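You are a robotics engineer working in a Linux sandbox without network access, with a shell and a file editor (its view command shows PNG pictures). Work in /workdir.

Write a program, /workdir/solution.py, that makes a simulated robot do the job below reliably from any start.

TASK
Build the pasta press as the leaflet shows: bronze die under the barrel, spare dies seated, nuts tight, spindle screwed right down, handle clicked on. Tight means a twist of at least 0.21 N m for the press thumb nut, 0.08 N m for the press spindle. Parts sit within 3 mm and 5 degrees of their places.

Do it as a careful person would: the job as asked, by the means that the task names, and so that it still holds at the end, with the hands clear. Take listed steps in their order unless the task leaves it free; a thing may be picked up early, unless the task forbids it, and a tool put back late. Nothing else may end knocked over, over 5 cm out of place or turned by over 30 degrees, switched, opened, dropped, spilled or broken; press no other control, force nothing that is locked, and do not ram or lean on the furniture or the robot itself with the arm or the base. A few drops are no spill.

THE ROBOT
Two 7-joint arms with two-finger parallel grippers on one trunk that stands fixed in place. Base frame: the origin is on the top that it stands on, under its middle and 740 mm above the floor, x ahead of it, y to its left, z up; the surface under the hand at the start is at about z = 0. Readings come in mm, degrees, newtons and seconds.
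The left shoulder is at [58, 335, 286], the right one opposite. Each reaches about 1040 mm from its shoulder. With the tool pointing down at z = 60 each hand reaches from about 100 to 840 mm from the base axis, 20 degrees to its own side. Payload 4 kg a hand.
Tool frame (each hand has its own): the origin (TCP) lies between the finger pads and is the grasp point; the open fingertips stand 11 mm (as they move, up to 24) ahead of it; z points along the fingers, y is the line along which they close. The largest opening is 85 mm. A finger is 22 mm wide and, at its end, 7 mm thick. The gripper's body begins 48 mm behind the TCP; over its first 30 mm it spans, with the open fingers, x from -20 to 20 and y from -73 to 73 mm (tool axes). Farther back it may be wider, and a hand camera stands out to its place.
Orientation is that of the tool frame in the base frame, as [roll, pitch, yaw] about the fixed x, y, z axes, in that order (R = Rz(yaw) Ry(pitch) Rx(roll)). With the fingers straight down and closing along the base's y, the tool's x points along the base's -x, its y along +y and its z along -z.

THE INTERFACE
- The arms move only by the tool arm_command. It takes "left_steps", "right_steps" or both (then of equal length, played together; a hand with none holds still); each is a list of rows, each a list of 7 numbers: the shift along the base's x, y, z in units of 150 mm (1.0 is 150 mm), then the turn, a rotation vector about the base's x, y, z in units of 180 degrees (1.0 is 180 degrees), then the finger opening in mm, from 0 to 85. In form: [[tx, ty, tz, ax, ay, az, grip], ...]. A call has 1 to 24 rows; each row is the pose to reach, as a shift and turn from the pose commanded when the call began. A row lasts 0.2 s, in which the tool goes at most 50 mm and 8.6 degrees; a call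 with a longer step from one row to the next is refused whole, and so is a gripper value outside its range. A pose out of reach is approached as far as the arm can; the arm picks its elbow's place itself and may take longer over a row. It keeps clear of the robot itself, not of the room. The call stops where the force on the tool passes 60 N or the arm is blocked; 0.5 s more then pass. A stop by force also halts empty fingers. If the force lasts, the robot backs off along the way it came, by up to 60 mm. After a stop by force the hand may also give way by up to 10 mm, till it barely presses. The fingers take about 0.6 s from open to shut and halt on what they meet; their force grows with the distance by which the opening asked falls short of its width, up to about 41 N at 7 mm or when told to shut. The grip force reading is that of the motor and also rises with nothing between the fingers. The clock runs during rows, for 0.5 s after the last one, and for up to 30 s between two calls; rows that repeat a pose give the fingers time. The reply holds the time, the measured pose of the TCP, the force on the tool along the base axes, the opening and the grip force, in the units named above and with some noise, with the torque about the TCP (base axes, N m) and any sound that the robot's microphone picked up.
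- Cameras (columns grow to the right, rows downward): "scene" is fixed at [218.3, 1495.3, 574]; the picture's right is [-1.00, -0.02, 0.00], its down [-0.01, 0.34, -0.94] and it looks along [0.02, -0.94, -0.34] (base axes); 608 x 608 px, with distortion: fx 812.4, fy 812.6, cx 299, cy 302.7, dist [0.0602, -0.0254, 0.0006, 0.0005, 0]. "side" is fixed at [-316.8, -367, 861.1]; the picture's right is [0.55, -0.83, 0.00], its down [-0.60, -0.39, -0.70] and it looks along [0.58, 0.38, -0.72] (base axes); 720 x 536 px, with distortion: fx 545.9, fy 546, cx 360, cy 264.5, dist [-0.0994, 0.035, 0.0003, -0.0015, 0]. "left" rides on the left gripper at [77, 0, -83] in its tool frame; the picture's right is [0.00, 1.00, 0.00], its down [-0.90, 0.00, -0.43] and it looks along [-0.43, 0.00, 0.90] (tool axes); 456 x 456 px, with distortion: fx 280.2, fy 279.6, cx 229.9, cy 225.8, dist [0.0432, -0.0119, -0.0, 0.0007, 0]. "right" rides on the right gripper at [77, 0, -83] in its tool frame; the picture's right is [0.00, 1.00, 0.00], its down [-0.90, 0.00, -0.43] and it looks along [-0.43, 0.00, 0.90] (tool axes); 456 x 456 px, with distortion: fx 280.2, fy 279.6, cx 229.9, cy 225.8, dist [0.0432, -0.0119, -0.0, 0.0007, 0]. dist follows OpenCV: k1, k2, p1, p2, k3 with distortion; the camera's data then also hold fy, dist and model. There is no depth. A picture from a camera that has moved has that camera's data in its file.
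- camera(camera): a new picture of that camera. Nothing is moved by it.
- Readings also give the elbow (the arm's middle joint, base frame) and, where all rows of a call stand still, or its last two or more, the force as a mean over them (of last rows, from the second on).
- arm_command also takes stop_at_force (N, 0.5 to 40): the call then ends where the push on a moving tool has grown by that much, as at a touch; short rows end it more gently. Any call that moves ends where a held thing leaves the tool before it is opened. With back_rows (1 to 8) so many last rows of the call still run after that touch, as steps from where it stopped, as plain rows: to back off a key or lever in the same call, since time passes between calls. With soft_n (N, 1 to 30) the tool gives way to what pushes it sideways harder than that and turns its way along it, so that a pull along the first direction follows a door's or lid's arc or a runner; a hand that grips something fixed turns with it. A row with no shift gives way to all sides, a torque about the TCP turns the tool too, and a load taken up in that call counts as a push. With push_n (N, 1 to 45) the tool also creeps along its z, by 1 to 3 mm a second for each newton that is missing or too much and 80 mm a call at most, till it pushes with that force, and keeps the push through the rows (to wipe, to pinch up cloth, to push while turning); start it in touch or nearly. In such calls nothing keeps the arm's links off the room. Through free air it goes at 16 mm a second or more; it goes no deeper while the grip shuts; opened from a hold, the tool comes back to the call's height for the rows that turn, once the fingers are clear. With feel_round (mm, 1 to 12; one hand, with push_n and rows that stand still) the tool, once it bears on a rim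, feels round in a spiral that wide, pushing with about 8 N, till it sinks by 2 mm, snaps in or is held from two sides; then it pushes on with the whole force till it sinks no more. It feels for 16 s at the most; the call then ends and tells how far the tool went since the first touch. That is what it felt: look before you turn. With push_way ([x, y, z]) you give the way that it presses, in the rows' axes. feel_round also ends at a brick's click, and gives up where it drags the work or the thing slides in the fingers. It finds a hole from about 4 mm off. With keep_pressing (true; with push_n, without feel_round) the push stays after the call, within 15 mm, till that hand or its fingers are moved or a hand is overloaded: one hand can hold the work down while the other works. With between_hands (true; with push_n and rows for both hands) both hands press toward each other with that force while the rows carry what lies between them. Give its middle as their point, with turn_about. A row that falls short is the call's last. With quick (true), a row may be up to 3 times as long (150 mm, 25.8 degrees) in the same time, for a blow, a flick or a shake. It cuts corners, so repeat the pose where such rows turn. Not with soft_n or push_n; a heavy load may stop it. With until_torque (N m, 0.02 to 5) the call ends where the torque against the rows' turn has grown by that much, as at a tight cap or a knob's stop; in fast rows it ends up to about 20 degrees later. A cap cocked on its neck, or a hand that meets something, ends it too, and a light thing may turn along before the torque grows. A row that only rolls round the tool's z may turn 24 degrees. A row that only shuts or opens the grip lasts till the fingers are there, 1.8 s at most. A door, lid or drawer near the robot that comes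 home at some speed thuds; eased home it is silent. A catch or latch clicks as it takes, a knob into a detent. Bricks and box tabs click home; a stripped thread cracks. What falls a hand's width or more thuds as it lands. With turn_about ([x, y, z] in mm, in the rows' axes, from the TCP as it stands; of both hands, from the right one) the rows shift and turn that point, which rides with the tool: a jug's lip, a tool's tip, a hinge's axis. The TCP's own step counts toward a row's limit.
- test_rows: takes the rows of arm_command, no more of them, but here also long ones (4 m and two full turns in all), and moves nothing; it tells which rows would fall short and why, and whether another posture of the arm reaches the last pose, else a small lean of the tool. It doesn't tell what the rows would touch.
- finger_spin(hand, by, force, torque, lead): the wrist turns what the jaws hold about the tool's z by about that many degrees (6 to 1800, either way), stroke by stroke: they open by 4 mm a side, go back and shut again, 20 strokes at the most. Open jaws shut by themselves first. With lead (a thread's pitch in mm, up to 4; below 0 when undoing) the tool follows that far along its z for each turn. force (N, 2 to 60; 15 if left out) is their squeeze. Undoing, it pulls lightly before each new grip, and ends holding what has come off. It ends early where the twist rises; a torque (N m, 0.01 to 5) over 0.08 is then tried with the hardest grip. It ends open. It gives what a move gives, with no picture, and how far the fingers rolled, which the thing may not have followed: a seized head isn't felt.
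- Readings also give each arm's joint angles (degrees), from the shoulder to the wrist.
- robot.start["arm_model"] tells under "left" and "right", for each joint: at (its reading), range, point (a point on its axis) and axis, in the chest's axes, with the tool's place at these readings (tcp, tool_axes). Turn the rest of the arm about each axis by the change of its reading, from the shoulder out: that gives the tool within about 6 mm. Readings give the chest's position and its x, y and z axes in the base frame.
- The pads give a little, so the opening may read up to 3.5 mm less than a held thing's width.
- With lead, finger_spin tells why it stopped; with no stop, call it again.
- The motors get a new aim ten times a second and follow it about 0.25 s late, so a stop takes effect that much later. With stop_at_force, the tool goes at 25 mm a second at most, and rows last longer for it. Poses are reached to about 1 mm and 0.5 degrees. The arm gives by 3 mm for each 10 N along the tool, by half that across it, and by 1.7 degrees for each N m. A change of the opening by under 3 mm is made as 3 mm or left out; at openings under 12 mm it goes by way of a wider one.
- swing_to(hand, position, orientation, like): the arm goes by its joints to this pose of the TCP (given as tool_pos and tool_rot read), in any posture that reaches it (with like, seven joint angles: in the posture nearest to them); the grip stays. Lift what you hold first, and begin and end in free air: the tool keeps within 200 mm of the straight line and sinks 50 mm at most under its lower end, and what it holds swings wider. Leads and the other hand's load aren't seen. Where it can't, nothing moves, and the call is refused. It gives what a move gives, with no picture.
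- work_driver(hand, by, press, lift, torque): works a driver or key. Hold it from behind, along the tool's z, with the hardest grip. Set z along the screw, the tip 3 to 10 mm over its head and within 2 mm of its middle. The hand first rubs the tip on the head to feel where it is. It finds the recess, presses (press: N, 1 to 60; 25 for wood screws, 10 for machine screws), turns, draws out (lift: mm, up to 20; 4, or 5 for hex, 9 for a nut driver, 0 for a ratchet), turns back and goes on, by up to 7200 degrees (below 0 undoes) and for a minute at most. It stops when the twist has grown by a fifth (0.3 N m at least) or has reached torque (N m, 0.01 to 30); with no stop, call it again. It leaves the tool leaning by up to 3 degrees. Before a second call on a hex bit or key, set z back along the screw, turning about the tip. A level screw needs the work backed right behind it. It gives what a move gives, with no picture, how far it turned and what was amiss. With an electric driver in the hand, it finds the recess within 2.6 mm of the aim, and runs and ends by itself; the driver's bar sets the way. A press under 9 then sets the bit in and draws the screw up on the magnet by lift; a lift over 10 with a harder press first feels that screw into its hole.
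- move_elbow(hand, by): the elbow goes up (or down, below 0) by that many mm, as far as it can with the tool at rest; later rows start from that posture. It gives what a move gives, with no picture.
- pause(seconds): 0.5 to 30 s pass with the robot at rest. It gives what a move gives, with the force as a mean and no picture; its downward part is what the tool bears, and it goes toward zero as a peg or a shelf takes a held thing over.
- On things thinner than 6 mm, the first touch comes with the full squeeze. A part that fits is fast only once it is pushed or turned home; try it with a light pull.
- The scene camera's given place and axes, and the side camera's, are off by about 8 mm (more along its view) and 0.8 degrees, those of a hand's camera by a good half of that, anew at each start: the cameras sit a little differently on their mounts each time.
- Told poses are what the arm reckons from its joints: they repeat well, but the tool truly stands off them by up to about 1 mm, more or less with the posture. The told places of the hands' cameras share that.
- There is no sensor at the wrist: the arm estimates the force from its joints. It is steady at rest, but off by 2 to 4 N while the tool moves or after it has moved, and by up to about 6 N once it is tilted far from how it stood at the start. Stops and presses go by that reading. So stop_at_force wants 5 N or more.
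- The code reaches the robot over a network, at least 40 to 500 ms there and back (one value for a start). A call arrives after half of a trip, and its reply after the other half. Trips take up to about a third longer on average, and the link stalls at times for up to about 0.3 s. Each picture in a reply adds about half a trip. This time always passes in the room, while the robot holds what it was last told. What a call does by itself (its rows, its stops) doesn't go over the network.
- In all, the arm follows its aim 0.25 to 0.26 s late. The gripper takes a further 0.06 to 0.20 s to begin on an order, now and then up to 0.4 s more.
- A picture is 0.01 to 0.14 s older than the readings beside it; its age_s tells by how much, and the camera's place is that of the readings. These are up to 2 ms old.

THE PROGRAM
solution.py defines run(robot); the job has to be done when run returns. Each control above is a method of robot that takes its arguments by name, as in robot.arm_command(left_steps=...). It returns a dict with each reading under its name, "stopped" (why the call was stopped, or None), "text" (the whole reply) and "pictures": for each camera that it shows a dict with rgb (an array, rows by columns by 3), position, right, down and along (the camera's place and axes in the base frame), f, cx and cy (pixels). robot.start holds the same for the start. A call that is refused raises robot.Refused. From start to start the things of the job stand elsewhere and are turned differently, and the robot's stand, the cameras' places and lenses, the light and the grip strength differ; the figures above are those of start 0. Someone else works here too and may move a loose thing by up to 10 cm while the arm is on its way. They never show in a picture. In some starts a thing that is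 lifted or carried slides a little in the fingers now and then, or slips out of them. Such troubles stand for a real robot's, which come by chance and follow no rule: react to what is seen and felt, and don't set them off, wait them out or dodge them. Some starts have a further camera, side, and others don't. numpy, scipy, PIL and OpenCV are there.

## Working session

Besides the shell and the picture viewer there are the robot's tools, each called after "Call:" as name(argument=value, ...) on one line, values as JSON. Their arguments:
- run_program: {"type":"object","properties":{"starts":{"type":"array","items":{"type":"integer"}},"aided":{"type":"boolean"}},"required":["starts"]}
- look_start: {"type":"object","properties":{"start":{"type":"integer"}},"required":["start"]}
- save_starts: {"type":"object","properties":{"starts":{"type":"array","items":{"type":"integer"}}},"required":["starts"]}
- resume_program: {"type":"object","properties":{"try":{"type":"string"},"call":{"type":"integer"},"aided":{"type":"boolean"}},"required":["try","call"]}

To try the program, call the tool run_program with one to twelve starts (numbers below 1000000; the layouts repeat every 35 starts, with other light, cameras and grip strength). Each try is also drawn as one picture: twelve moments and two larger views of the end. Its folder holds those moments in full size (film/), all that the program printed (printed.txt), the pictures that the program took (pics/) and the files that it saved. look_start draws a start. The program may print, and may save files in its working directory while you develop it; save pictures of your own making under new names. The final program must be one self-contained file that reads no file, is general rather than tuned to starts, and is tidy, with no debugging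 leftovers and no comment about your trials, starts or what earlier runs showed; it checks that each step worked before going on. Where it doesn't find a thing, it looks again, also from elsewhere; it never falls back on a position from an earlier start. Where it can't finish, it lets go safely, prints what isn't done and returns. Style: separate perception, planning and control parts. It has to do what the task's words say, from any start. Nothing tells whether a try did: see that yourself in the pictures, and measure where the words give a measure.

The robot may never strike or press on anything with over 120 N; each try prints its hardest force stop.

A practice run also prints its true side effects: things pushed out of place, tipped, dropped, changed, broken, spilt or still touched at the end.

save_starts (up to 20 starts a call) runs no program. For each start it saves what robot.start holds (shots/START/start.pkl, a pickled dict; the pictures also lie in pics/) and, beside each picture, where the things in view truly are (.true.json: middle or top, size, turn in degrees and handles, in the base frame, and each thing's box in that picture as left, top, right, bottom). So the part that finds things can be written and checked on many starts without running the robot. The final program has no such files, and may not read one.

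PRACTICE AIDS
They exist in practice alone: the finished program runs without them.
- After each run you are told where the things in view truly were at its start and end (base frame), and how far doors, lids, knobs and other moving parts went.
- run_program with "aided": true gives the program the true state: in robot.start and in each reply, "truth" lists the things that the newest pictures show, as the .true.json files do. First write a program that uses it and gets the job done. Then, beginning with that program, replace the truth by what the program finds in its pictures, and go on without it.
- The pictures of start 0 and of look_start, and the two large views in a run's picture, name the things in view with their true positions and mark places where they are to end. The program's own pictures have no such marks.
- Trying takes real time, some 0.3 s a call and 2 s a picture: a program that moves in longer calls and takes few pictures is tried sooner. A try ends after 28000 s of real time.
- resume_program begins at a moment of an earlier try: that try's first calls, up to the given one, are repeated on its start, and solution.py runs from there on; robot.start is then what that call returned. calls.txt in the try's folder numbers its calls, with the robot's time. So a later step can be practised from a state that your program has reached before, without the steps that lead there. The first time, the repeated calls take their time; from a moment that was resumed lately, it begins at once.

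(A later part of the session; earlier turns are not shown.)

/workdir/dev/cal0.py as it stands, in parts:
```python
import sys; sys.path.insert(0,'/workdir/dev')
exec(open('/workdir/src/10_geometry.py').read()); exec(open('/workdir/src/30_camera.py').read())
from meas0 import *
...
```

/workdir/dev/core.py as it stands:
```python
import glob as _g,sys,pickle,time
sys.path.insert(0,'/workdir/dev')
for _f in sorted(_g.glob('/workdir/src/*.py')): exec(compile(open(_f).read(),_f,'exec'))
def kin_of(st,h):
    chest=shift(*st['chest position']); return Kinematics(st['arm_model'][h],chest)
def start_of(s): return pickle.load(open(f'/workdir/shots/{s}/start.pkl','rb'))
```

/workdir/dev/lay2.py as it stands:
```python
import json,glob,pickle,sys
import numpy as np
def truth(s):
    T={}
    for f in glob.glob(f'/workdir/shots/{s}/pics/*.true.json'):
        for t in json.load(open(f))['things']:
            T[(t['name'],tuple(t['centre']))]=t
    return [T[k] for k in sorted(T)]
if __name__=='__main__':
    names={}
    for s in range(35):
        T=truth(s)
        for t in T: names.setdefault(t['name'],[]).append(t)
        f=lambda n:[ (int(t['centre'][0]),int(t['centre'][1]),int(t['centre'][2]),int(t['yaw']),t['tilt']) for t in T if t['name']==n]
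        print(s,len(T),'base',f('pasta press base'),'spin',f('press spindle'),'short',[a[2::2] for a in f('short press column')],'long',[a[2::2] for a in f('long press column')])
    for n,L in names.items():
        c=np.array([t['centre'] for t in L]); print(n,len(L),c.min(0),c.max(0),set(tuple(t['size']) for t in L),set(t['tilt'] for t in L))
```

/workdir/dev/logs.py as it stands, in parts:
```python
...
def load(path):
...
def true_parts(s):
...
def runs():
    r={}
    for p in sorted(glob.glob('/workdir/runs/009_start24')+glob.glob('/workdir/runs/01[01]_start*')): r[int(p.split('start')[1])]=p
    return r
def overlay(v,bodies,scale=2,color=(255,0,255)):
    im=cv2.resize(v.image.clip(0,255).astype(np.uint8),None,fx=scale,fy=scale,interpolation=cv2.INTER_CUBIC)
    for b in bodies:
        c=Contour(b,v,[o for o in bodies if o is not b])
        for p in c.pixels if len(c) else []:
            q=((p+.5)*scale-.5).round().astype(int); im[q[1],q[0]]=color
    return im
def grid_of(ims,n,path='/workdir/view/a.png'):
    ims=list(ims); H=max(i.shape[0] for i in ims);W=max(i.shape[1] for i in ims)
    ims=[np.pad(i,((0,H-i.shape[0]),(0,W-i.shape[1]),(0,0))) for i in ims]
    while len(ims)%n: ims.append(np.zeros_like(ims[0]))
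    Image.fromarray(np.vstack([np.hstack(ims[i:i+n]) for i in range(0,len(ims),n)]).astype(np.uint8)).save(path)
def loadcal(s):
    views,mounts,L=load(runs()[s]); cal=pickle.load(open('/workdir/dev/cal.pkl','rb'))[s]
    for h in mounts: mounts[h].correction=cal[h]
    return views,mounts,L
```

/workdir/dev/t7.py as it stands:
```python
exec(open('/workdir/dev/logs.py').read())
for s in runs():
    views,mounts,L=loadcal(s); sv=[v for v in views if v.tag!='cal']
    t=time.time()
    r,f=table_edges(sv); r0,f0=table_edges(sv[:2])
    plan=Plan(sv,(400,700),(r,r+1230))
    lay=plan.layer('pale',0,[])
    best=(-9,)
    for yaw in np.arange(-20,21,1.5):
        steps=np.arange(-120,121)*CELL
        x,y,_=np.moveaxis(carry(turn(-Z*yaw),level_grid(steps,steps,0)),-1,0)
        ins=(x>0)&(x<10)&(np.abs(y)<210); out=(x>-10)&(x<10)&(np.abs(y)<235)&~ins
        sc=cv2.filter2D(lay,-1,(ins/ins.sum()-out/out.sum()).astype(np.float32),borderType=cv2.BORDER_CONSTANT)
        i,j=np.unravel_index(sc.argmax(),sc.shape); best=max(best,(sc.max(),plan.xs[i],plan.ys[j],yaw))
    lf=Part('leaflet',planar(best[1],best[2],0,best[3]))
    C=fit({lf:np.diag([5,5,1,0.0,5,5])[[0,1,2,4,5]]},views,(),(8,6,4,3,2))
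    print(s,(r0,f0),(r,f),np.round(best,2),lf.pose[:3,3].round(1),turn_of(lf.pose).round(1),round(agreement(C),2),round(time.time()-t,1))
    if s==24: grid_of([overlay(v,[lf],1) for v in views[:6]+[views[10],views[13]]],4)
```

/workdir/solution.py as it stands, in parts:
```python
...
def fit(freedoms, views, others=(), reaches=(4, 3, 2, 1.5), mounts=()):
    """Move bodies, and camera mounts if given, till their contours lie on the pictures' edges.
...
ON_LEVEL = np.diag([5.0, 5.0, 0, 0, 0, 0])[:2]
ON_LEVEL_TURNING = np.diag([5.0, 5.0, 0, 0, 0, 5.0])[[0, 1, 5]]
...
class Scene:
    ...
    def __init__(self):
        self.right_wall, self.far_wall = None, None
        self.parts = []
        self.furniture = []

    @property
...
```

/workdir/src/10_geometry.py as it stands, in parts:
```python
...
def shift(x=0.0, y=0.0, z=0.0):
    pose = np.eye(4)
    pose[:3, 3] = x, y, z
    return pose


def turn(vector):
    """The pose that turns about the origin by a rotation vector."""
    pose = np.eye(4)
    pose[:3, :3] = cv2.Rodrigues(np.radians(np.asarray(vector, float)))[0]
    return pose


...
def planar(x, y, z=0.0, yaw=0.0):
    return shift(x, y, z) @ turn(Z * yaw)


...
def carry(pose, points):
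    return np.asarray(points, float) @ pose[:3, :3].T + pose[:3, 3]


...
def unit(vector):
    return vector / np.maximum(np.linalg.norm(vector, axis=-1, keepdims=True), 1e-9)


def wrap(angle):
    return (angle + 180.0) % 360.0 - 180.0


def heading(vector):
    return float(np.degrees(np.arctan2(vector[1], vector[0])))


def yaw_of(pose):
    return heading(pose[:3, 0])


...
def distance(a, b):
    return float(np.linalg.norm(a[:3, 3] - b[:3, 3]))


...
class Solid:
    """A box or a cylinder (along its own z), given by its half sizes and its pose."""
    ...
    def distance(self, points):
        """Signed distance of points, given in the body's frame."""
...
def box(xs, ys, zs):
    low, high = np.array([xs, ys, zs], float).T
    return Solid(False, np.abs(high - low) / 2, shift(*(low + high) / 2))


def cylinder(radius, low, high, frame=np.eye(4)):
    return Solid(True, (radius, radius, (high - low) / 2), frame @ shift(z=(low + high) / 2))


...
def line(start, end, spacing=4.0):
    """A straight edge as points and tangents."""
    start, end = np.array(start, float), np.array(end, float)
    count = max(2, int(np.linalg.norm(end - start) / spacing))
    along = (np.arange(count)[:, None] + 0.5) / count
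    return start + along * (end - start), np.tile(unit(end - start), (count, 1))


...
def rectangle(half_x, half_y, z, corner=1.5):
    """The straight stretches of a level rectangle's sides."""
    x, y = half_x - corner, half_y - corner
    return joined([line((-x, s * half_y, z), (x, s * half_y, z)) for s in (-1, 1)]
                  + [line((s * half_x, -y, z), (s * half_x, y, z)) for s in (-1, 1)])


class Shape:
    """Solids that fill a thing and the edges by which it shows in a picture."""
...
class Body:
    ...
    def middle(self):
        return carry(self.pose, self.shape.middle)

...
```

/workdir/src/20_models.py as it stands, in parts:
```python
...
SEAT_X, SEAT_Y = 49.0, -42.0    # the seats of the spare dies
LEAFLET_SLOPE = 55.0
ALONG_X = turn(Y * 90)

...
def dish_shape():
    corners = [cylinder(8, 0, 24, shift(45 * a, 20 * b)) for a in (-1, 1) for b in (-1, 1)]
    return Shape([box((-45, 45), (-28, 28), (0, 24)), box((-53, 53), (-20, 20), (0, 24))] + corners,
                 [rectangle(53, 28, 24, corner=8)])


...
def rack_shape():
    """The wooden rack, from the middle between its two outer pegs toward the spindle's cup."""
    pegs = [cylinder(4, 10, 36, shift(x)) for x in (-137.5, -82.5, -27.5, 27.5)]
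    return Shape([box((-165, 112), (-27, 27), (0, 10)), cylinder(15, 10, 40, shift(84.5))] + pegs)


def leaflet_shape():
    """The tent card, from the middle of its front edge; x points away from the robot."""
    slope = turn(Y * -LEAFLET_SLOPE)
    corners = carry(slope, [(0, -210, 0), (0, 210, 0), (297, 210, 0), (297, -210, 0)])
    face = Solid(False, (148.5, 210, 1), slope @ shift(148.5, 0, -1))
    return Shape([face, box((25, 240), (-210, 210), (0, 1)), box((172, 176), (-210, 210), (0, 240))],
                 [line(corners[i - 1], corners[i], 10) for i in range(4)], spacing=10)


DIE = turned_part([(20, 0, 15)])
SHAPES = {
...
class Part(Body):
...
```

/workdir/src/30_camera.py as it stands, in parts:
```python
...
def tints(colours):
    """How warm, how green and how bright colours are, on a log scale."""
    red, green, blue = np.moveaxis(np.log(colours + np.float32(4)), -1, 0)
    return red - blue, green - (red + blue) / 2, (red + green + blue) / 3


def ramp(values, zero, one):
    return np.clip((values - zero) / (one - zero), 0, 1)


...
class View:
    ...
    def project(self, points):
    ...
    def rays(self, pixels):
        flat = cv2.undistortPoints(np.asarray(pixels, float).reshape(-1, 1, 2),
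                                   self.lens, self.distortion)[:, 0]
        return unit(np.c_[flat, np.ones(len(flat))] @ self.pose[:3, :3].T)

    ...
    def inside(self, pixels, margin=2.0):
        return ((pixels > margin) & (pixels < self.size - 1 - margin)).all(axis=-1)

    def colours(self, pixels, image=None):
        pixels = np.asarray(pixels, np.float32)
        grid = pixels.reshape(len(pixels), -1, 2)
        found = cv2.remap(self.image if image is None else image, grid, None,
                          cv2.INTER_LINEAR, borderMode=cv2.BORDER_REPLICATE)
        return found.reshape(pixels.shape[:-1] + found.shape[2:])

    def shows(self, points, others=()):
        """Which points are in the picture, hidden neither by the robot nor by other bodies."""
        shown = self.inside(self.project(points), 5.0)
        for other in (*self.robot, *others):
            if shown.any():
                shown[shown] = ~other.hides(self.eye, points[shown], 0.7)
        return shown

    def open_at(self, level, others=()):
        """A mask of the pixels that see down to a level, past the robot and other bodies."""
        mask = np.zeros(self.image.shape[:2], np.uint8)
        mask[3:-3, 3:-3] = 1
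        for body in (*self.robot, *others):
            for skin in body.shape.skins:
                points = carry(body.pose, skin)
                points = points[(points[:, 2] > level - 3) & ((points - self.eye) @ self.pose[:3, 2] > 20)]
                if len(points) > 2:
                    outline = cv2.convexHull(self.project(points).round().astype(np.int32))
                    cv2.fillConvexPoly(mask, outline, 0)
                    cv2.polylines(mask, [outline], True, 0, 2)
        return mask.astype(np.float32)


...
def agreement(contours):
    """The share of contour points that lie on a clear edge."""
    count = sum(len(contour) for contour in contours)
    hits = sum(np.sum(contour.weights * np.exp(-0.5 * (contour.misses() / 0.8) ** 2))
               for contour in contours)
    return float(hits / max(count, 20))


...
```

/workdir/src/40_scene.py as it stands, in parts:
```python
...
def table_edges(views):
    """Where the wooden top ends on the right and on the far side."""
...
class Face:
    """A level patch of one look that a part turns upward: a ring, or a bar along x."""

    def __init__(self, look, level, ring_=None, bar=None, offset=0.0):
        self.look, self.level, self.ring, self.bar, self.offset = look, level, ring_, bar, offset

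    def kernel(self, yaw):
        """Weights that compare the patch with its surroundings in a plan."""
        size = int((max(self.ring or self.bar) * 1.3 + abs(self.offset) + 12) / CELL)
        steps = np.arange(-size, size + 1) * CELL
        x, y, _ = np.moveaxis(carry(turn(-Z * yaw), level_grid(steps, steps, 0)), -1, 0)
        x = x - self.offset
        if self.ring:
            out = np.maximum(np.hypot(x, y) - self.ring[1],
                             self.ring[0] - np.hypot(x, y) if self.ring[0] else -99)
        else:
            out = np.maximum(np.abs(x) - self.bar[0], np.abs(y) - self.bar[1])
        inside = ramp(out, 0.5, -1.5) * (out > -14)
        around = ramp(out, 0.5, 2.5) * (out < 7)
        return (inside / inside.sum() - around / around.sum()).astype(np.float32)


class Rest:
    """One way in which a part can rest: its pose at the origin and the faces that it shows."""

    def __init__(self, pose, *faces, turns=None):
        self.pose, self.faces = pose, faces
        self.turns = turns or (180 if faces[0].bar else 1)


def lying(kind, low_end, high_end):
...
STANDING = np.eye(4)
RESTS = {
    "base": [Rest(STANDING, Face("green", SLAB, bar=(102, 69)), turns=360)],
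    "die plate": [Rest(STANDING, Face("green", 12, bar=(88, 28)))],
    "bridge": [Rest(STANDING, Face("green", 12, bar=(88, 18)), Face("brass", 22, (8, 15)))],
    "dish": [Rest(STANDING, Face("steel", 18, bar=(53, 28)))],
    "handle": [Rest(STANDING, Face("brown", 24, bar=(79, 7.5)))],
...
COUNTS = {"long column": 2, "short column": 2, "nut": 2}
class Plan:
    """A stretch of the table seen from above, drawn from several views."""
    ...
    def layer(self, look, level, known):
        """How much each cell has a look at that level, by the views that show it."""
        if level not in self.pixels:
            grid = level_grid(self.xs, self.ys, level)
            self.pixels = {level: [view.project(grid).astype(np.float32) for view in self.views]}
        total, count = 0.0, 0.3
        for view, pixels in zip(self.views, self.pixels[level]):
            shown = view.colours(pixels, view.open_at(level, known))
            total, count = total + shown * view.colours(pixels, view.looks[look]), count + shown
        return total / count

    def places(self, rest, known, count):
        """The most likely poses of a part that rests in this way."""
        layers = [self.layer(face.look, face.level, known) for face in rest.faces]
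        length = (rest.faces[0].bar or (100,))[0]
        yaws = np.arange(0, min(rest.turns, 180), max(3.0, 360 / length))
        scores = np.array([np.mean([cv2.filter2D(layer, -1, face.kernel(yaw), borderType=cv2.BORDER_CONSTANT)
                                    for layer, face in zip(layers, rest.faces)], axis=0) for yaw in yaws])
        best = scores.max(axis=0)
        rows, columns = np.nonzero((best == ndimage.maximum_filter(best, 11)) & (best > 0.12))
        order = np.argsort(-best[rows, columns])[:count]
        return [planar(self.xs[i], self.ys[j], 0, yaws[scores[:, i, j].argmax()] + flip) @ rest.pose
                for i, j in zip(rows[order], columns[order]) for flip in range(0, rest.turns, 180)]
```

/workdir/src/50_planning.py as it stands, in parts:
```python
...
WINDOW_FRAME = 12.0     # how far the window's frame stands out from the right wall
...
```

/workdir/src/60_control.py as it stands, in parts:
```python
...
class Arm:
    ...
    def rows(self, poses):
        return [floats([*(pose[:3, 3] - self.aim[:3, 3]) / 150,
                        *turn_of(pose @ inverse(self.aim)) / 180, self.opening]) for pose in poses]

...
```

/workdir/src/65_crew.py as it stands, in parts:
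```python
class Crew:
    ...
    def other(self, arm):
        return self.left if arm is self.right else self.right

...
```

View /workdir/view/a.png

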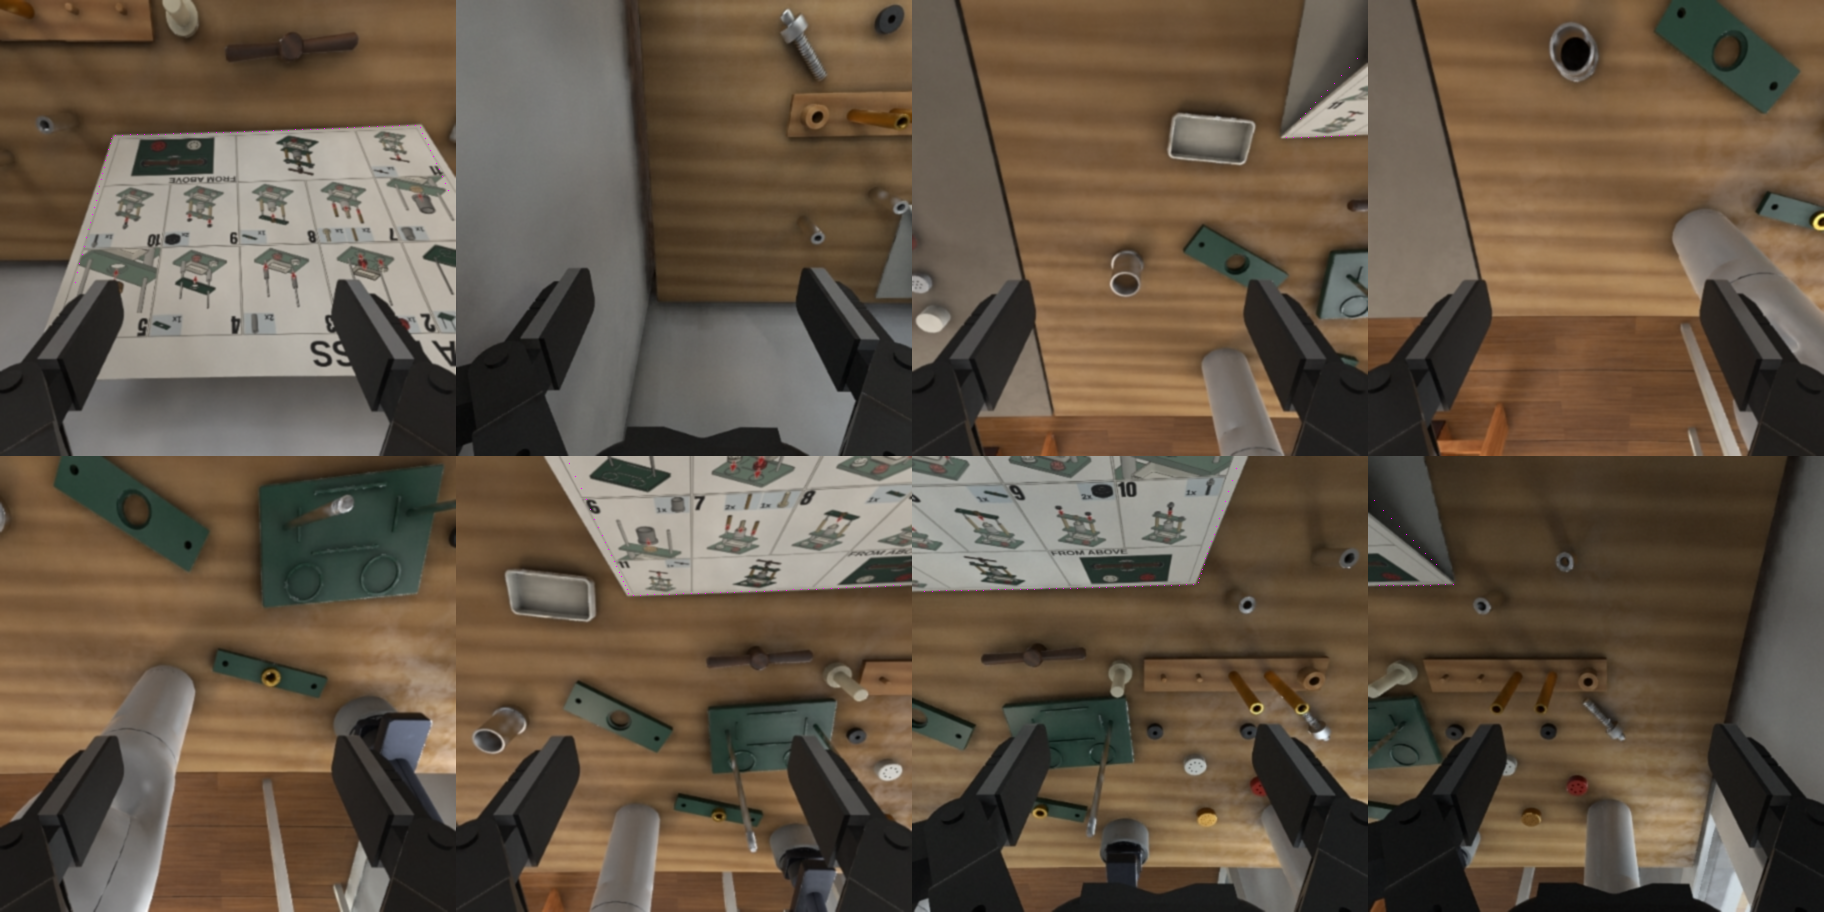

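```bash
cd /workdir; cat >> dev/t7.py <<'E'
    if s==24:
        v=views[0]; r=v.rays([[228,377]])[0]; n=(lf.pose@turn(Y*-55))[:3,2]; p=v.eye+r*((lf.pose[:3,3]-v.eye)@n)/(r@n); print('ridge',p,np.linalg.norm((p-lf.pose[:3,3])[[0,2]])); break
E
python3 dev/t7.py
python3 - <<'E'
p='/workdir/src/20_models.py'
s=open(p).read()
a=s.index("def leaflet_shape"); b=s.index("DIE = turned")
s=s[:a]+'''def leaflet_shape():
    """The tent card, from the middle of its front edge; x points away from the robot."""
    slope = shift(z=4) @ turn(Y * -53.3)
    corners = carry(slope, [(0, -210, 0), (0, 210, 0), (320, 210, 0), (320, -210, 0)])
    face = Solid(False, (160, 210, 2), slope @ shift(160, 0, -2))
    return Shape([face, box((25, 240), (-210, 210), (0, 1)), box((185, 190), (-210, 210), (0, 250))],
                 [line(corners[i - 1], corners[i], 10) for i in range(3)], spacing=10)


'''+s[b:]
s=s.replace("LEAFLET_SLOPE = 55.0\n","")
open(p,'w').write(s)
p='/workdir/src/40_scene.py'
s=open(p).read()
s=s.replace('''    def __init__(self, look, level, ring_=None, bar=None, offset=0.0):
        self.look, self.level, self.ring, self.bar, self.offset = look, level, ring_, bar, offset
''','''    def __init__(self, look, level, ring_=None, bar=None, backed=False):
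        self.look, self.level, self.ring, self.bar, self.backed = look, level, ring_, bar, backed
''').replace(" + abs(self.offset) + 12)"," + 12)").replace("        x = x - self.offset\n","")
s=s.replace("around = ramp(out, 0.5, 2.5) * (out < 7)","around = ramp(out, 0.5, 2.5) * (out < 7) * (x < self.bar[0] if self.backed else 1)")
s=s.replace('''        self.turns = turns or (180 if faces[0].bar else 1)
''','''        self.turns = turns or (180 if faces[0].bar else 1)
        self.freedom = ON_LEVEL_TURNING if faces[0].bar else ON_LEVEL
''')
s=s.replace('''RESTS = {
''','''RESTS = {
    "leaflet": [Rest(shift(-5), Face("pale", 4, bar=(5, 210), backed=True))],
''')
s=s.replace("np.arange(0, min(rest.turns, 180), max(3.0, 360 / length))","np.arange(0, min(rest.turns, 180), max(2.0, 360 / length)) - 90").replace("length = (rest.faces[0].bar or (100,))[0]","length = max(rest.faces[0].bar or (100,))")
s=s.replace('''        return [planar(self.xs[i], self.ys[j], 0, yaws[scores[:, i, j].argmax()] + flip) @ rest.pose
                for i, j in zip(rows[order], columns[order]) for flip in range(0, rest.turns, 180)]
''','''        return [(planar(self.xs[i], self.ys[j], 0, yaws[scores[:, i, j].argmax()] + flip) @ rest.pose,
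                 best[i, j])
                for i, j in zip(rows[order], columns[order]) for flip in range(0, rest.turns, 180)]

    def candidates(self, kind, known, count=3):
        """Parts of a kind that the views may show beside the known ones, the likeliest first."""
        found = []
        for rest in RESTS[kind]:
            for pose, score in self.places(rest, known, count):
                part = Part(kind, pose)
                if not any(overlap(part, other) for other in known):
                    views = [view for view in self.views if view.inside(view.project(part.middle), -20)]
                    contours = fit({part: rest.freedom}, views, known, (3, 2, 1.5))
                    part.rest, part.score = rest, score * agreement(contours)
                    part.dbg = (score, agreement(contours))
                    found.append(part)
        return sorted(found, key=lambda part: -part.score)


def overlap(one, other):
    if np.linalg.norm(one.middle - other.middle) > one.shape.radius + other.shape.radius or \\
            "rack" in (one.kind, other.kind):
        return False
    return min(one.distance(other.points).min(), other.distance(one.points).min()) < -3.5


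def rack_under(columns, views, known):
    """The rack, if two long columns stand on its pegs."""
    near, far = sorted((column.pose[:3, 3] for column in columns), key=lambda foot: -foot[1])
    if min(near[2], far[2]) < 5 or abs(np.linalg.norm(far - near) - 55) > 8:
        return None
    rack = Part("rack", planar(*(near + far)[:2] / 2, 0, heading(far - near)))
    fit({rack: ON_LEVEL_TURNING * [0.1, 0.1, 0, 0, 0, 0.3]}, views, known, (4, 3, 2))
    return rack


GREEN_KINDS = ("base", "die plate", "bridge")
OTHER_KINDS = ("dish", "handle", "red die", "long column", "bronze die", "piston", "barrel",
               "white die", "spindle", "short column", "nut")
LIKELY = 0.07       # the least score of a part that is believed


class Scene:
    """What is known of the room."""

    def __init__(self):
        self.right_wall = self.far_wall = None
        self.parts = []
        self.unknown = []       # bodies that stand for what has not been seen yet

    @property
    def bodies(self):
        return self.parts + self.unknown

    def all(self, kind):
        return [part for part in self.parts if part.kind == kind]

    def one(self, kind):
        return next(iter(self.all(kind)), None)

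    def lacks(self, kinds):
        return [kind for kind in kinds if len(self.all(kind)) < COUNTS.get(kind, 1)]

    def find_walls(self, views):
        right, self.far_wall = table_edges(views)
        self.right_wall = right - WINDOW_FRAME

    def table(self, views):
        return Plan(views, (-70, self.far_wall), (self.right_wall + 20, self.right_wall + 1250))

    def find_large(self, views):
        """The leaflet and the green parts, which show even to cameras that are not calibrated."""
        plan = self.table(views)
        for kind in self.lacks(("leaflet",) + GREEN_KINDS):
            rest = RESTS[kind][0]
            for pose, score in plan.places(rest, self.parts, 3):
                part = Part(kind, pose)
                if score > 0.25 and not any(overlap(part, other) for other in self.parts):
                    part.rest, part.score, part.dbg = rest, score, (score, 0)
                    self.parts.append(part)
                    break

    def calibrate(self, views):
        """Correct the cameras' mounts by the green parts, which they saw from several sides."""
        mounts = list({view.mount: None for view in views})
        green = {part: ON_LEVEL_TURNING for part in self.parts if part.kind in GREEN_KINDS}
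        fit(green, views, self.parts, (16, 12, 8, 5), mounts, "green")
        fit(green, views, self.parts, (5, 4, 3), mounts)
        base, poses = self.one("base"), {}
        for flip in (0, 180):
            base.pose = base.pose @ turn(Z * flip)
            poses[agreement(fit({base: ON_LEVEL_TURNING}, views, self.parts, (2,)))] = base.pose
        self.dbg = list(poses)
        base.pose = poses[max(poses)]
        quality = agreement(fit(green, views, self.parts, (4, 3, 2, 2, 1.5, 1.5), mounts))
        fit({part: ON_LEVEL_TURNING for part in self.all("leaflet")}, views, self.parts, (8, 5, 3))
        return quality

    def find_small(self, plan, kinds):
        for kind in self.lacks(kinds):
            for part in plan.candidates(kind, self.parts, 2 + COUNTS.get(kind, 1)):
                if part.score > LIKELY and self.lacks([kind]) and \\
                        not any(overlap(part, other) for other in self.parts):
                    self.parts.append(part)
                else:
                    self.rejected.append(part)
            if kind == "long column" and len(self.all(kind)) == 2:
                self.parts += filter(None, [rack_under(self.all(kind), plan.views, self.parts)])
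''')
s=s.replace("        self.parts = []\n","        self.parts = []\n        self.rejected = []\n")
open(p,'w').write(s)
p='/workdir/src/20_models.py'
s=open(p).read()
s=s.replace("cylinder(15, 10, 40, shift(84.5))] + pegs)","cylinder(15, 10, 40, shift(84.5))] + pegs,\n                 [line((-160, y, 10), (107, y, 10)) for y in (-27, 27)])")
open(p,'w').write(s)
E
cat > dev/t8.py <<'E'
exec(open('/workdir/dev/logs.py').read())
def check(s,show=False):
    views,mounts,L=load(runs()[s]); sv=[v for v in views if v.tag!='cal']; T=true_parts(s)
    t=time.time(); sc=Scene(); sc.find_walls(sv); sc.find_large(sv); t1=time.time()
    q=sc.calibrate(views); t2=time.time()
    sc.find_small(sc.table(views),OTHER_KINDS)
    out=[]
    for p in sc.parts:
        tt=[x for x in T if x.kind==p.kind]
        e=min([np.linalg.norm(x.middle-p.middle) for x in tt]) if tt else -1
        a=np.degrees(np.arccos(np.clip(min(tt,key=lambda x:np.linalg.norm(x.middle-p.middle)).pose[:3,2]@p.pose[:3,2],-1,1))) if tt else 0
        if p.kind=='base': a=abs(wrap(yaw_of(p.pose)-tt[0].t['yaw']))
        rej=[x.score for x in sc.rejected if x.kind==p.kind and (np.linalg.norm(x.middle-p.middle)>1 ) and not any(y.kind==x.kind and y is not p and np.linalg.norm(x.middle-y.middle)<12 for y in sc.parts)]
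        if p.kind not in('rack','leaflet'): out.append(f"{p.kind[:7]} {p.score:.2f}/{max(rej+[0]):.2f}"+(f" E{e:.0f}" if e>2 else '')+(f" A{a:.0f}" if a>4 else ''))
    print(s,'q%.2f'%q,np.round(sc.dbg,2),'lacks',sc.lacks(GREEN_KINDS+OTHER_KINDS+('rack','leaflet')),np.round([t1-t,t2-t1,time.time()-t2]),'|',', '.join(out),flush=True)
    pickle.dump(([(p.kind,p.pose) for p in sc.parts],sc.right_wall,sc.far_wall),open(f'dev/scene{s}.pkl','wb'))
    return sc,views
if __name__=='__main__':
    from multiprocessing import Pool
    def f(s): check(s)
    cv2.setNumThreads(1)
    with Pool(2) as P: P.map(f,[int(a) for a in sys.argv[1:]] or list(runs()),1)
E
OMP_NUM_THREADS=1 OPENBLAS_NUM_THREADS=1 python3 dev/t8.py
```

```text
24 (np.float64(-540.0), np.float64(730.0)) (np.float64(-535.0), np.float64(730.0)) [  0.77 516.    95.     1.  ] [516.1  95.1   4.1] [0.  1.4 1.4] 0.75 0.7
ridge [695.19080109  48.29196565 245.76037628] 300.7871042739829
24 q0.72 [0.62 0.31] lacks [] [ 4.  3. 12.] | base 0.60/0.00, die pla 0.67/0.00, bridge 0.42/0.00, dish 0.35/0.23, handle 0.41/0.08, red die 0.47/0.00, long co 0.35/0.23, long co 0.34/0.20, bronze  0.36/0.00, piston 0.46/0.34, barrel 0.45/0.07, white d 0.61/0.04, spindle 0.24/0.15 E794 A149, short c 0.44/0.04, short c 0.34/0.04, nut 0.71/0.06, nut 0.69/0.06
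0 q0.62 [0.54 0.23] lacks [] [ 5.  4. 13.] | base 0.45/0.00, die pla 0.50/0.00, bridge 0.42/0.00, dish 0.11/0.08 E9, handle 0.28/0.03, red die 0.40/0.00 E2, long co 0.36/0.24, long co 0.26/0.18, bronze  0.21/0.00, piston 0.29/0.19, barrel 0.44/0.05, white d 0.56/0.04, spindle 0.30/0.05 E4, short c 0.36/0.12, short c 0.31/0.12, nut 0.58/0.05, nut 0.58/0.05
10 q0.73 [0.3  0.65] lacks [] [ 4.  3. 12.] | base 0.53/0.00, die pla 0.62/0.00, bridge 0.52/0.00, dish 0.38/0.05 E2, handle 0.45/0.05, red die 0.50/0.00, long co 0.36/0.21, long co 0.31/0.19, bronze  0.15/0.00 E3, piston 0.46/0.11, barrel 0.47/0.06, white d 0.64/0.09, spindle 0.39/0.16 A149, short c 0.58/0.11, short c 0.37/0.11, nut 0.72/0.05, nut 0.68/0.05
2 q0.76 [0.68 0.29] lacks [] [ 4.  3. 12.] | base 0.70/0.00, die pla 0.67/0.00, bridge 0.59/0.00, dish 0.31/0.06, handle 0.40/0.08, red die 0.44/0.00, long co 0.43/0.32, long co 0.40/0.29, bronze  0.44/0.00, piston 0.37/0.15, barrel 0.49/0.07, white d 0.57/0.08, spindle 0.24/0.19 E4 A11, short c 0.52/0.18, short c 0.48/0.18, nut 0.75/0.07, nut 0.68/0.07
3 q0.71 [0.64 0.28] lacks [] [ 4.  3. 12.] | base 0.50/0.00, die pla 0.60/0.00, bridge 0.33/0.00, dish 0.50/0.28 E3, handle 0.36/0.05, red die 0.46/0.00, long co 0.46/0.22, long co 0.44/0.23, bronze  0.52/0.00, piston 0.41/0.14, barrel 0.50/0.02, white d 0.69/0.08, spindle 0.29/0.16 A168, short c 0.68/0.22, short c 0.56/0.07, nut 0.74/0.05, nut 0.74/0.05
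4 q0.69 [0.28 0.6 ] lacks [] [ 4.  3. 12.] | base 0.73/0.00, die pla 0.71/0.00, bridge 0.55/0.00, dish 0.37/0.06, handle 0.26/0.09, red die 0.48/0.00, long co 0.43/0.21, long co 0.40/0.21, bronze  0.35/0.00, piston 0.32/0.13, barrel 0.42/0.07, white d 0.56/0.06, spindle 0.32/0.19 E5 A126, short c 0.52/0.07, short c 0.42/0.07, nut 0.64/0.07, nut 0.56/0.07 E2
6 q0.72 [0.65 0.35] lacks [] [ 4.  3. 12.] | base 0.66/0.00, die pla 0.63/0.00, bridge 0.54/0.00, dish 0.21/0.20 E507, handle 0.38/0.07, red die 0.51/0.00, long co 0.48/0.26, long co 0.45/0.26, bronze  0.52/0.00, piston 0.32/0.12, barrel 0.53/0.02, white d 0.70/0.12, spindle 0.24/0.13 A13, short c 0.57/0.22, short c 0.40/0.10, nut 0.77/0.10, nut 0.77/0.10
5 q0.74 [0.7  0.34] lacks [] [ 4.  4. 12.] | base 0.47/0.00, die pla 0.42/0.00, bridge 0.38/0.00, dish 0.47/0.31 E2, handle 0.27/0.06, red die 0.52/0.00, long co 0.51/0.29, long co 0.49/0.23, bronze  0.55/0.00, piston 0.40/0.20, barrel 0.43/0.01, white d 0.68/0.08, spindle 0.24/0.14 A146, short c 0.54/0.06, short c 0.53/0.06, nut 0.70/0.08, nut 0.69/0.08
7 q0.72 [0.3  0.66] lacks [] [ 4.  3. 10.] | base 0.71/0.00, die pla 0.75/0.00, bridge 0.62/0.00, dish 0.33/0.19, handle 0.10/0.09, red die 0.52/0.00, long co 0.46/0.24, long co 0.39/0.22, bronze  0.52/0.00, piston 0.41/0.14, barrel 0.44/0.05, white d 0.69/0.10, spindle 0.31/0.05 E3 A9, short c 0.50/0.13, short c 0.41/0.15, nut 0.76/0.12, nut 0.72/0.12
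```

```bash
cd /workdir; cat > dev/t9.py <<'E'
exec(open('/workdir/dev/logs.py').read())
def crop(v,parts,p,r=45,sc=3):
    im=overlay(v,[p],sc,(255,0,255)); c=(v.project(p.middle)*sc).astype(int); im=np.pad(im,((r*sc,r*sc),(r*sc,r*sc),(0,0)))
    return im[c[1]:c[1]+2*r*sc,c[0]:c[0]+2*r*sc]
ims=[]
for a in sys.argv[1:]:
    s,k=a.split(':'); s=int(s)
    views,mounts,L=loadcal(s); P=[Part(*x) for x in pickle.load(open(f'dev/scene{s}.pkl','rb'))[0]]
    p=[q for q in P if q.kind==k][0]; print(a,p.middle.round())
    vs=sorted([v for v in views if v.shows(p.middle[None],[q for q in P if q is not p])[0]],key=lambda v:np.linalg.norm(v.eye-p.middle))
    ims+=[crop(v,P,p) for v in (vs*3)[:3]]
grid_of(ims,6)
E
python3 dev/t9.py 6:dish 0:dish 24:spindle 2:spindle 7:handle 10:"bronze die" 10:spindle 4:spindle 3:dish 3:rack
```

```text
6:dish [598. 447.  12.]
0:dish [457. 562.  12.]
24:spindle [678. 381.  12.]
2:spindle [ 403. -431.   12.]
7:handle [ 348. -625.   15.]
10:bronze die [ 220. -316.    8.]
10:spindle [ 389. -384.   12.]
4:spindle [ 358. -415.   12.]
3:dish [444. 331.  12.]
3:rack [ 456. -105.   20.]
```

View /workdir/view/a.png

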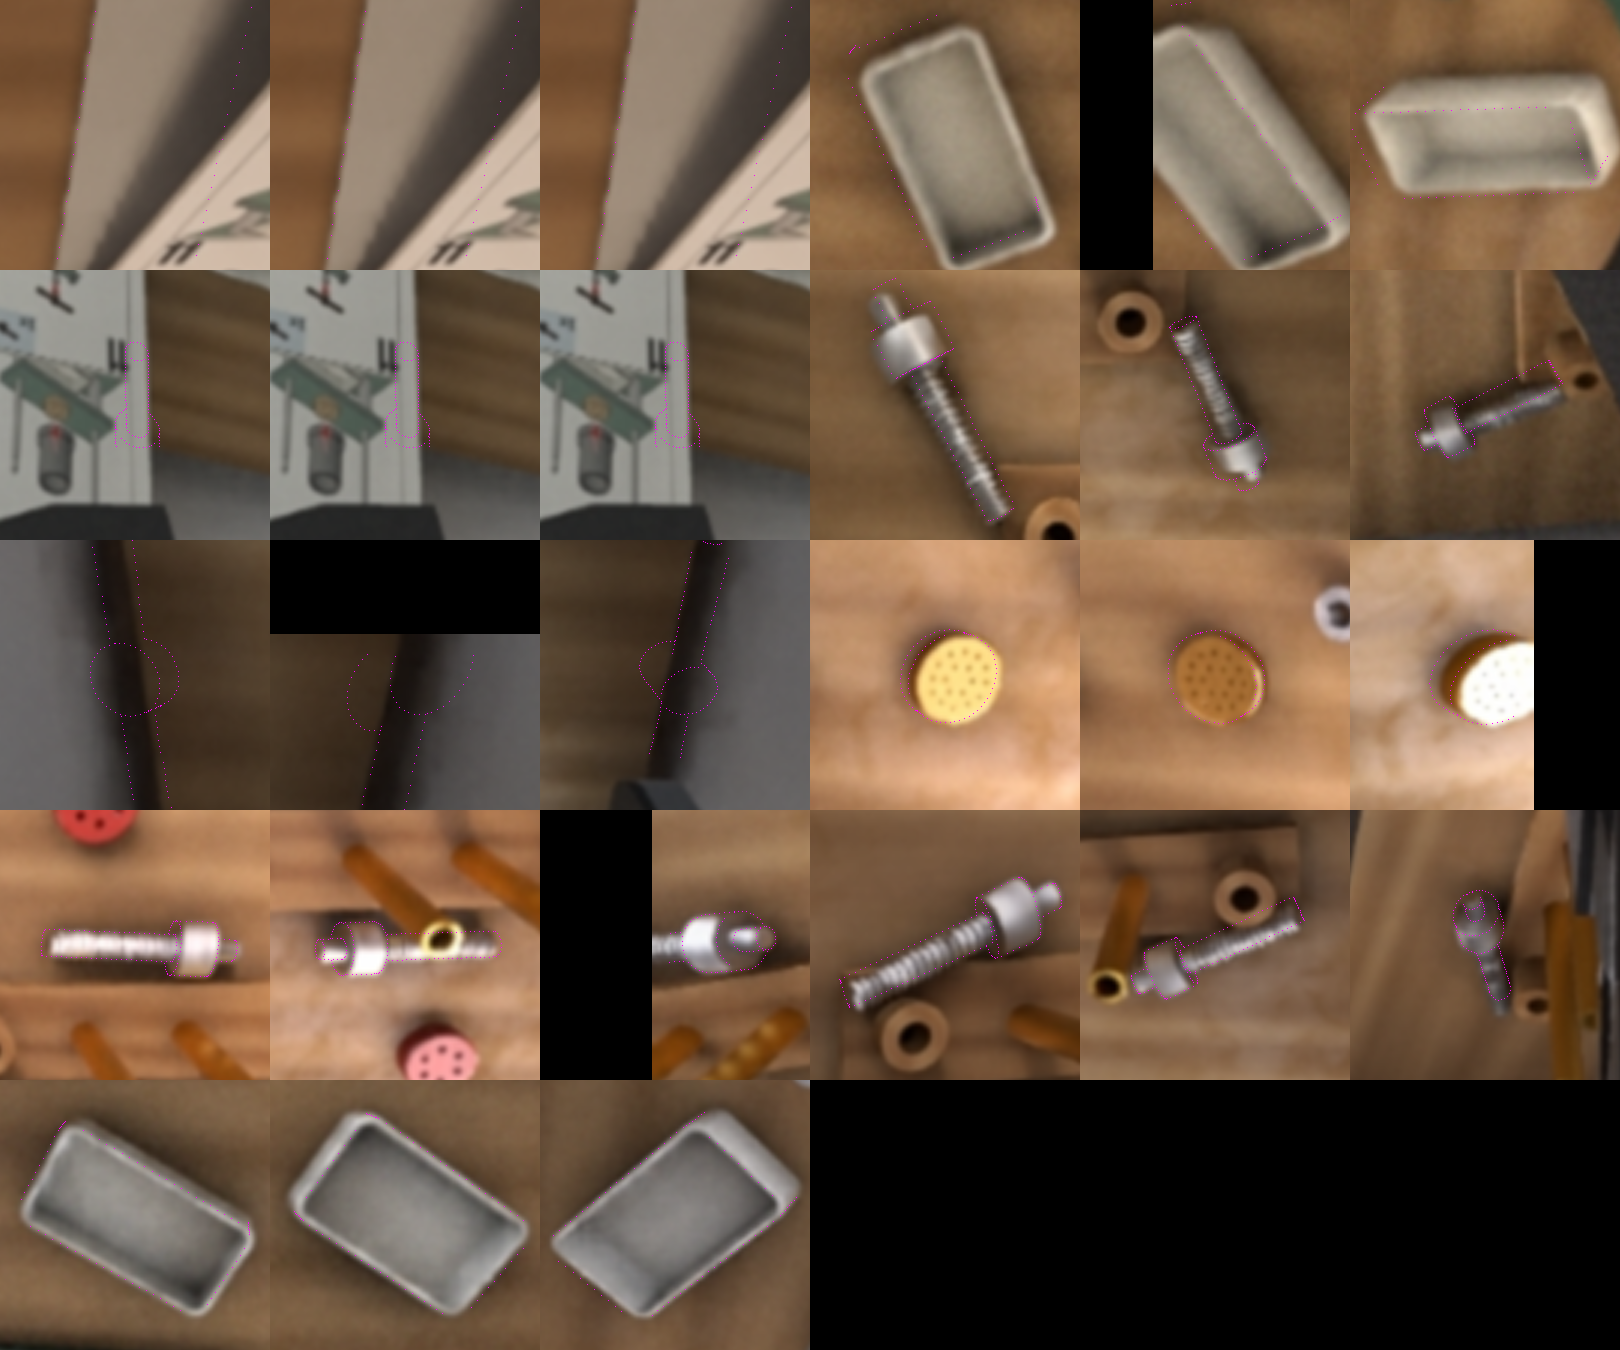

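```bash
cd /workdir; python3 - <<'E'
p='/workdir/src/20_models.py'
s=open(p).read()
s=s.replace("[rectangle(53, 28, 24, corner=8)])","[rectangle(53, 28, 24, corner=8), rectangle(53, 28, 0, corner=8)])")
s=s.replace('''    return Shape([face, box((25, 240), (-210, 210), (0, 1)), box((185, 190), (-210, 210), (0, 250))],
''','''    under = [box((0.75 * z, 240 - 0.2 * z), (-209, 209), (0, z)) for z in (20, 80, 140, 200, 250)]
    return Shape([face] + under,
''').replace("(320, 210, 0), (320, -210, 0)","(305, 210, 0), (305, -210, 0)").replace("(160, 210, 2), slope @ shift(160, 0, -2)","(152.5, 210, 2), slope @ shift(152.5, 0, -2)").replace("box((0.75 * z, 240","box((0.75 * z + 3, 240").replace("for z in (20, 80, 140, 200, 250)","for z in (20, 80, 150, 230)")
open(p,'w').write(s)
p='/workdir/src/30_camera.py'
s=open(p).read()
s=s.replace("cv2.polylines(mask, [outline], True, 0, 2)","cv2.polylines(mask, [outline], True, 0, 2 if body.shape.radius < 150 else 6)")
open(p,'w').write(s)
p='/workdir/src/40_scene.py'
s=open(p).read()
s=s.replace("total, count = 0.0, 0.3","total, count = 0.0, 0.5")
s=s.replace('''    def __init__(self, pose, *faces, turns=None):
        self.pose, self.faces = pose, faces
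        self.turns = turns or (180 if faces[0].bar else 1)
        self.freedom = ON_LEVEL_TURNING if faces[0].bar else ON_LEVEL
''','''    def __init__(self, pose, *faces, turns=None, outline=None):
        self.pose, self.faces, self.outline = pose, faces, outline
        self.turns = turns or (180 if faces[0].bar else 1)

    def settle(self, part, views, known, reach=3):
        """Fit a part that rests in this way; returns how well its edges agree."""
        freedom = ON_LEVEL_TURNING if self.faces[0].bar else ON_LEVEL
        if self.outline:
            fit({part: freedom}, views, known, (2 * reach, reach), look=self.outline)
        if abs(self.pose[2, 2]) < 0.5:
            pitch = unit(np.cross(Z, part.pose[:3, 2]))
            freedom = np.r_[freedom, [[0, 0, 1, 0, 0, 0], [0, 0, 0, *pitch]]]
            fit({part: freedom}, views, known, (1.5 * reach, reach))
        return agreement(fit({part: freedom}, views, known, (reach, 2, 1.5)))
''')
s=s.replace('''                    contours = fit({part: rest.freedom}, views, known, (3, 2, 1.5))
                    part.rest, part.score = rest, score * agreement(contours)
                    part.dbg = (score, agreement(contours))
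''','''                    part.rest, part.score = rest, score * rest.settle(part, views, known)
''').replace("part.rest, part.score, part.dbg = rest, score, (score, 0)","part.rest, part.score = rest, score")
s=s.replace('Face("steel", 18, bar=(53, 28)))','Face("pale", 16, bar=(53, 28)), outline="pale")')
s=s.replace("(-70, self.far_wall), (self.right_wall + 20, self.right_wall + 1250)","(-60, self.far_wall - 15), (self.right_wall + 35, self.right_wall + 1215)")
open(p,'w').write(s)
E
cat > dev/t10.py <<'E'
exec(open('/workdir/dev/logs.py').read())
for s in runs():
    views,mounts,L=loadcal(s); P=[Part(*x) for x in pickle.load(open(f'dev/scene{s}.pkl','rb'))[0]]
    h=[q for q in P if q.kind=='handle'][0]
    if s==7: h.pose=planar(447,114,0,-62)
    pts=carry(h.pose,np.c_[np.linspace(-70,70,30),np.zeros(30),np.full(30,25)]); F=[]
    for v in views:
        ok=v.shows(pts,[q for q in P if q is not h])
        if ok.mean()>.7:
            f=np.array(tints(v.colours(v.project(pts[ok]))))-np.array(tints(v.mount.wood))[:,None]
            w=np.array(tints(v.colours(v.project(pts[ok]+carry(turn(Z*90),h.pose[:3,0])*22))))-np.array(tints(v.mount.wood))[:,None]
            F.append(np.r_[np.median(f,1)[:2],np.median(f[2]-w[2])])
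    print(s,len(F),*[np.percentile(np.array(F)[:,i],[0,25,50,75,100]).round(2) for i in range(3)])
E
python3 dev/t10.py
```

```text
24 9 [-0.32 -0.22 -0.2  -0.16 -0.13] [-0.11 -0.1  -0.1  -0.1  -0.09] [-0.41 -0.36 -0.34 -0.33 -0.19]
0 7 [-0.34 -0.22 -0.2  -0.18 -0.14] [-0.1  -0.09 -0.09 -0.09 -0.08] [-0.62 -0.37 -0.17 -0.03 -0.01]
10 9 [-0.36 -0.22 -0.17 -0.17 -0.16] [-0.11 -0.11 -0.1  -0.09 -0.09] [-0.48 -0.36 -0.33 -0.28 -0.25]
2 8 [-0.25 -0.19 -0.16 -0.15 -0.12] [-0.1  -0.1  -0.1  -0.1  -0.09] [-0.47 -0.41 -0.4  -0.37 -0.36]
3 9 [-0.38 -0.24 -0.2  -0.16 -0.09] [-0.1  -0.1  -0.1  -0.09 -0.09] [-0.64 -0.38 -0.29 -0.22 -0.14]
4 8 [-0.43 -0.34 -0.28 -0.21 -0.19] [-0.1  -0.1  -0.09 -0.09 -0.08] [-0.3  -0.25 -0.2  -0.09  0.1 ]
5 9 [-0.4  -0.36 -0.34 -0.33 -0.26] [-0.1  -0.09 -0.09 -0.09 -0.08] [-0.25 -0.18 -0.18 -0.16 -0.09]
6 9 [-0.32 -0.25 -0.24 -0.22 -0.18] [-0.11 -0.1  -0.1  -0.1  -0.1 ] [-0.66 -0.52 -0.38 -0.38 -0.34]
7 5 [-0.03 -0.    0.    0.01  0.02] [0.   0.01 0.01 0.01 0.01] [-0.16 -0.13 -0.11 -0.04  0.01]
```

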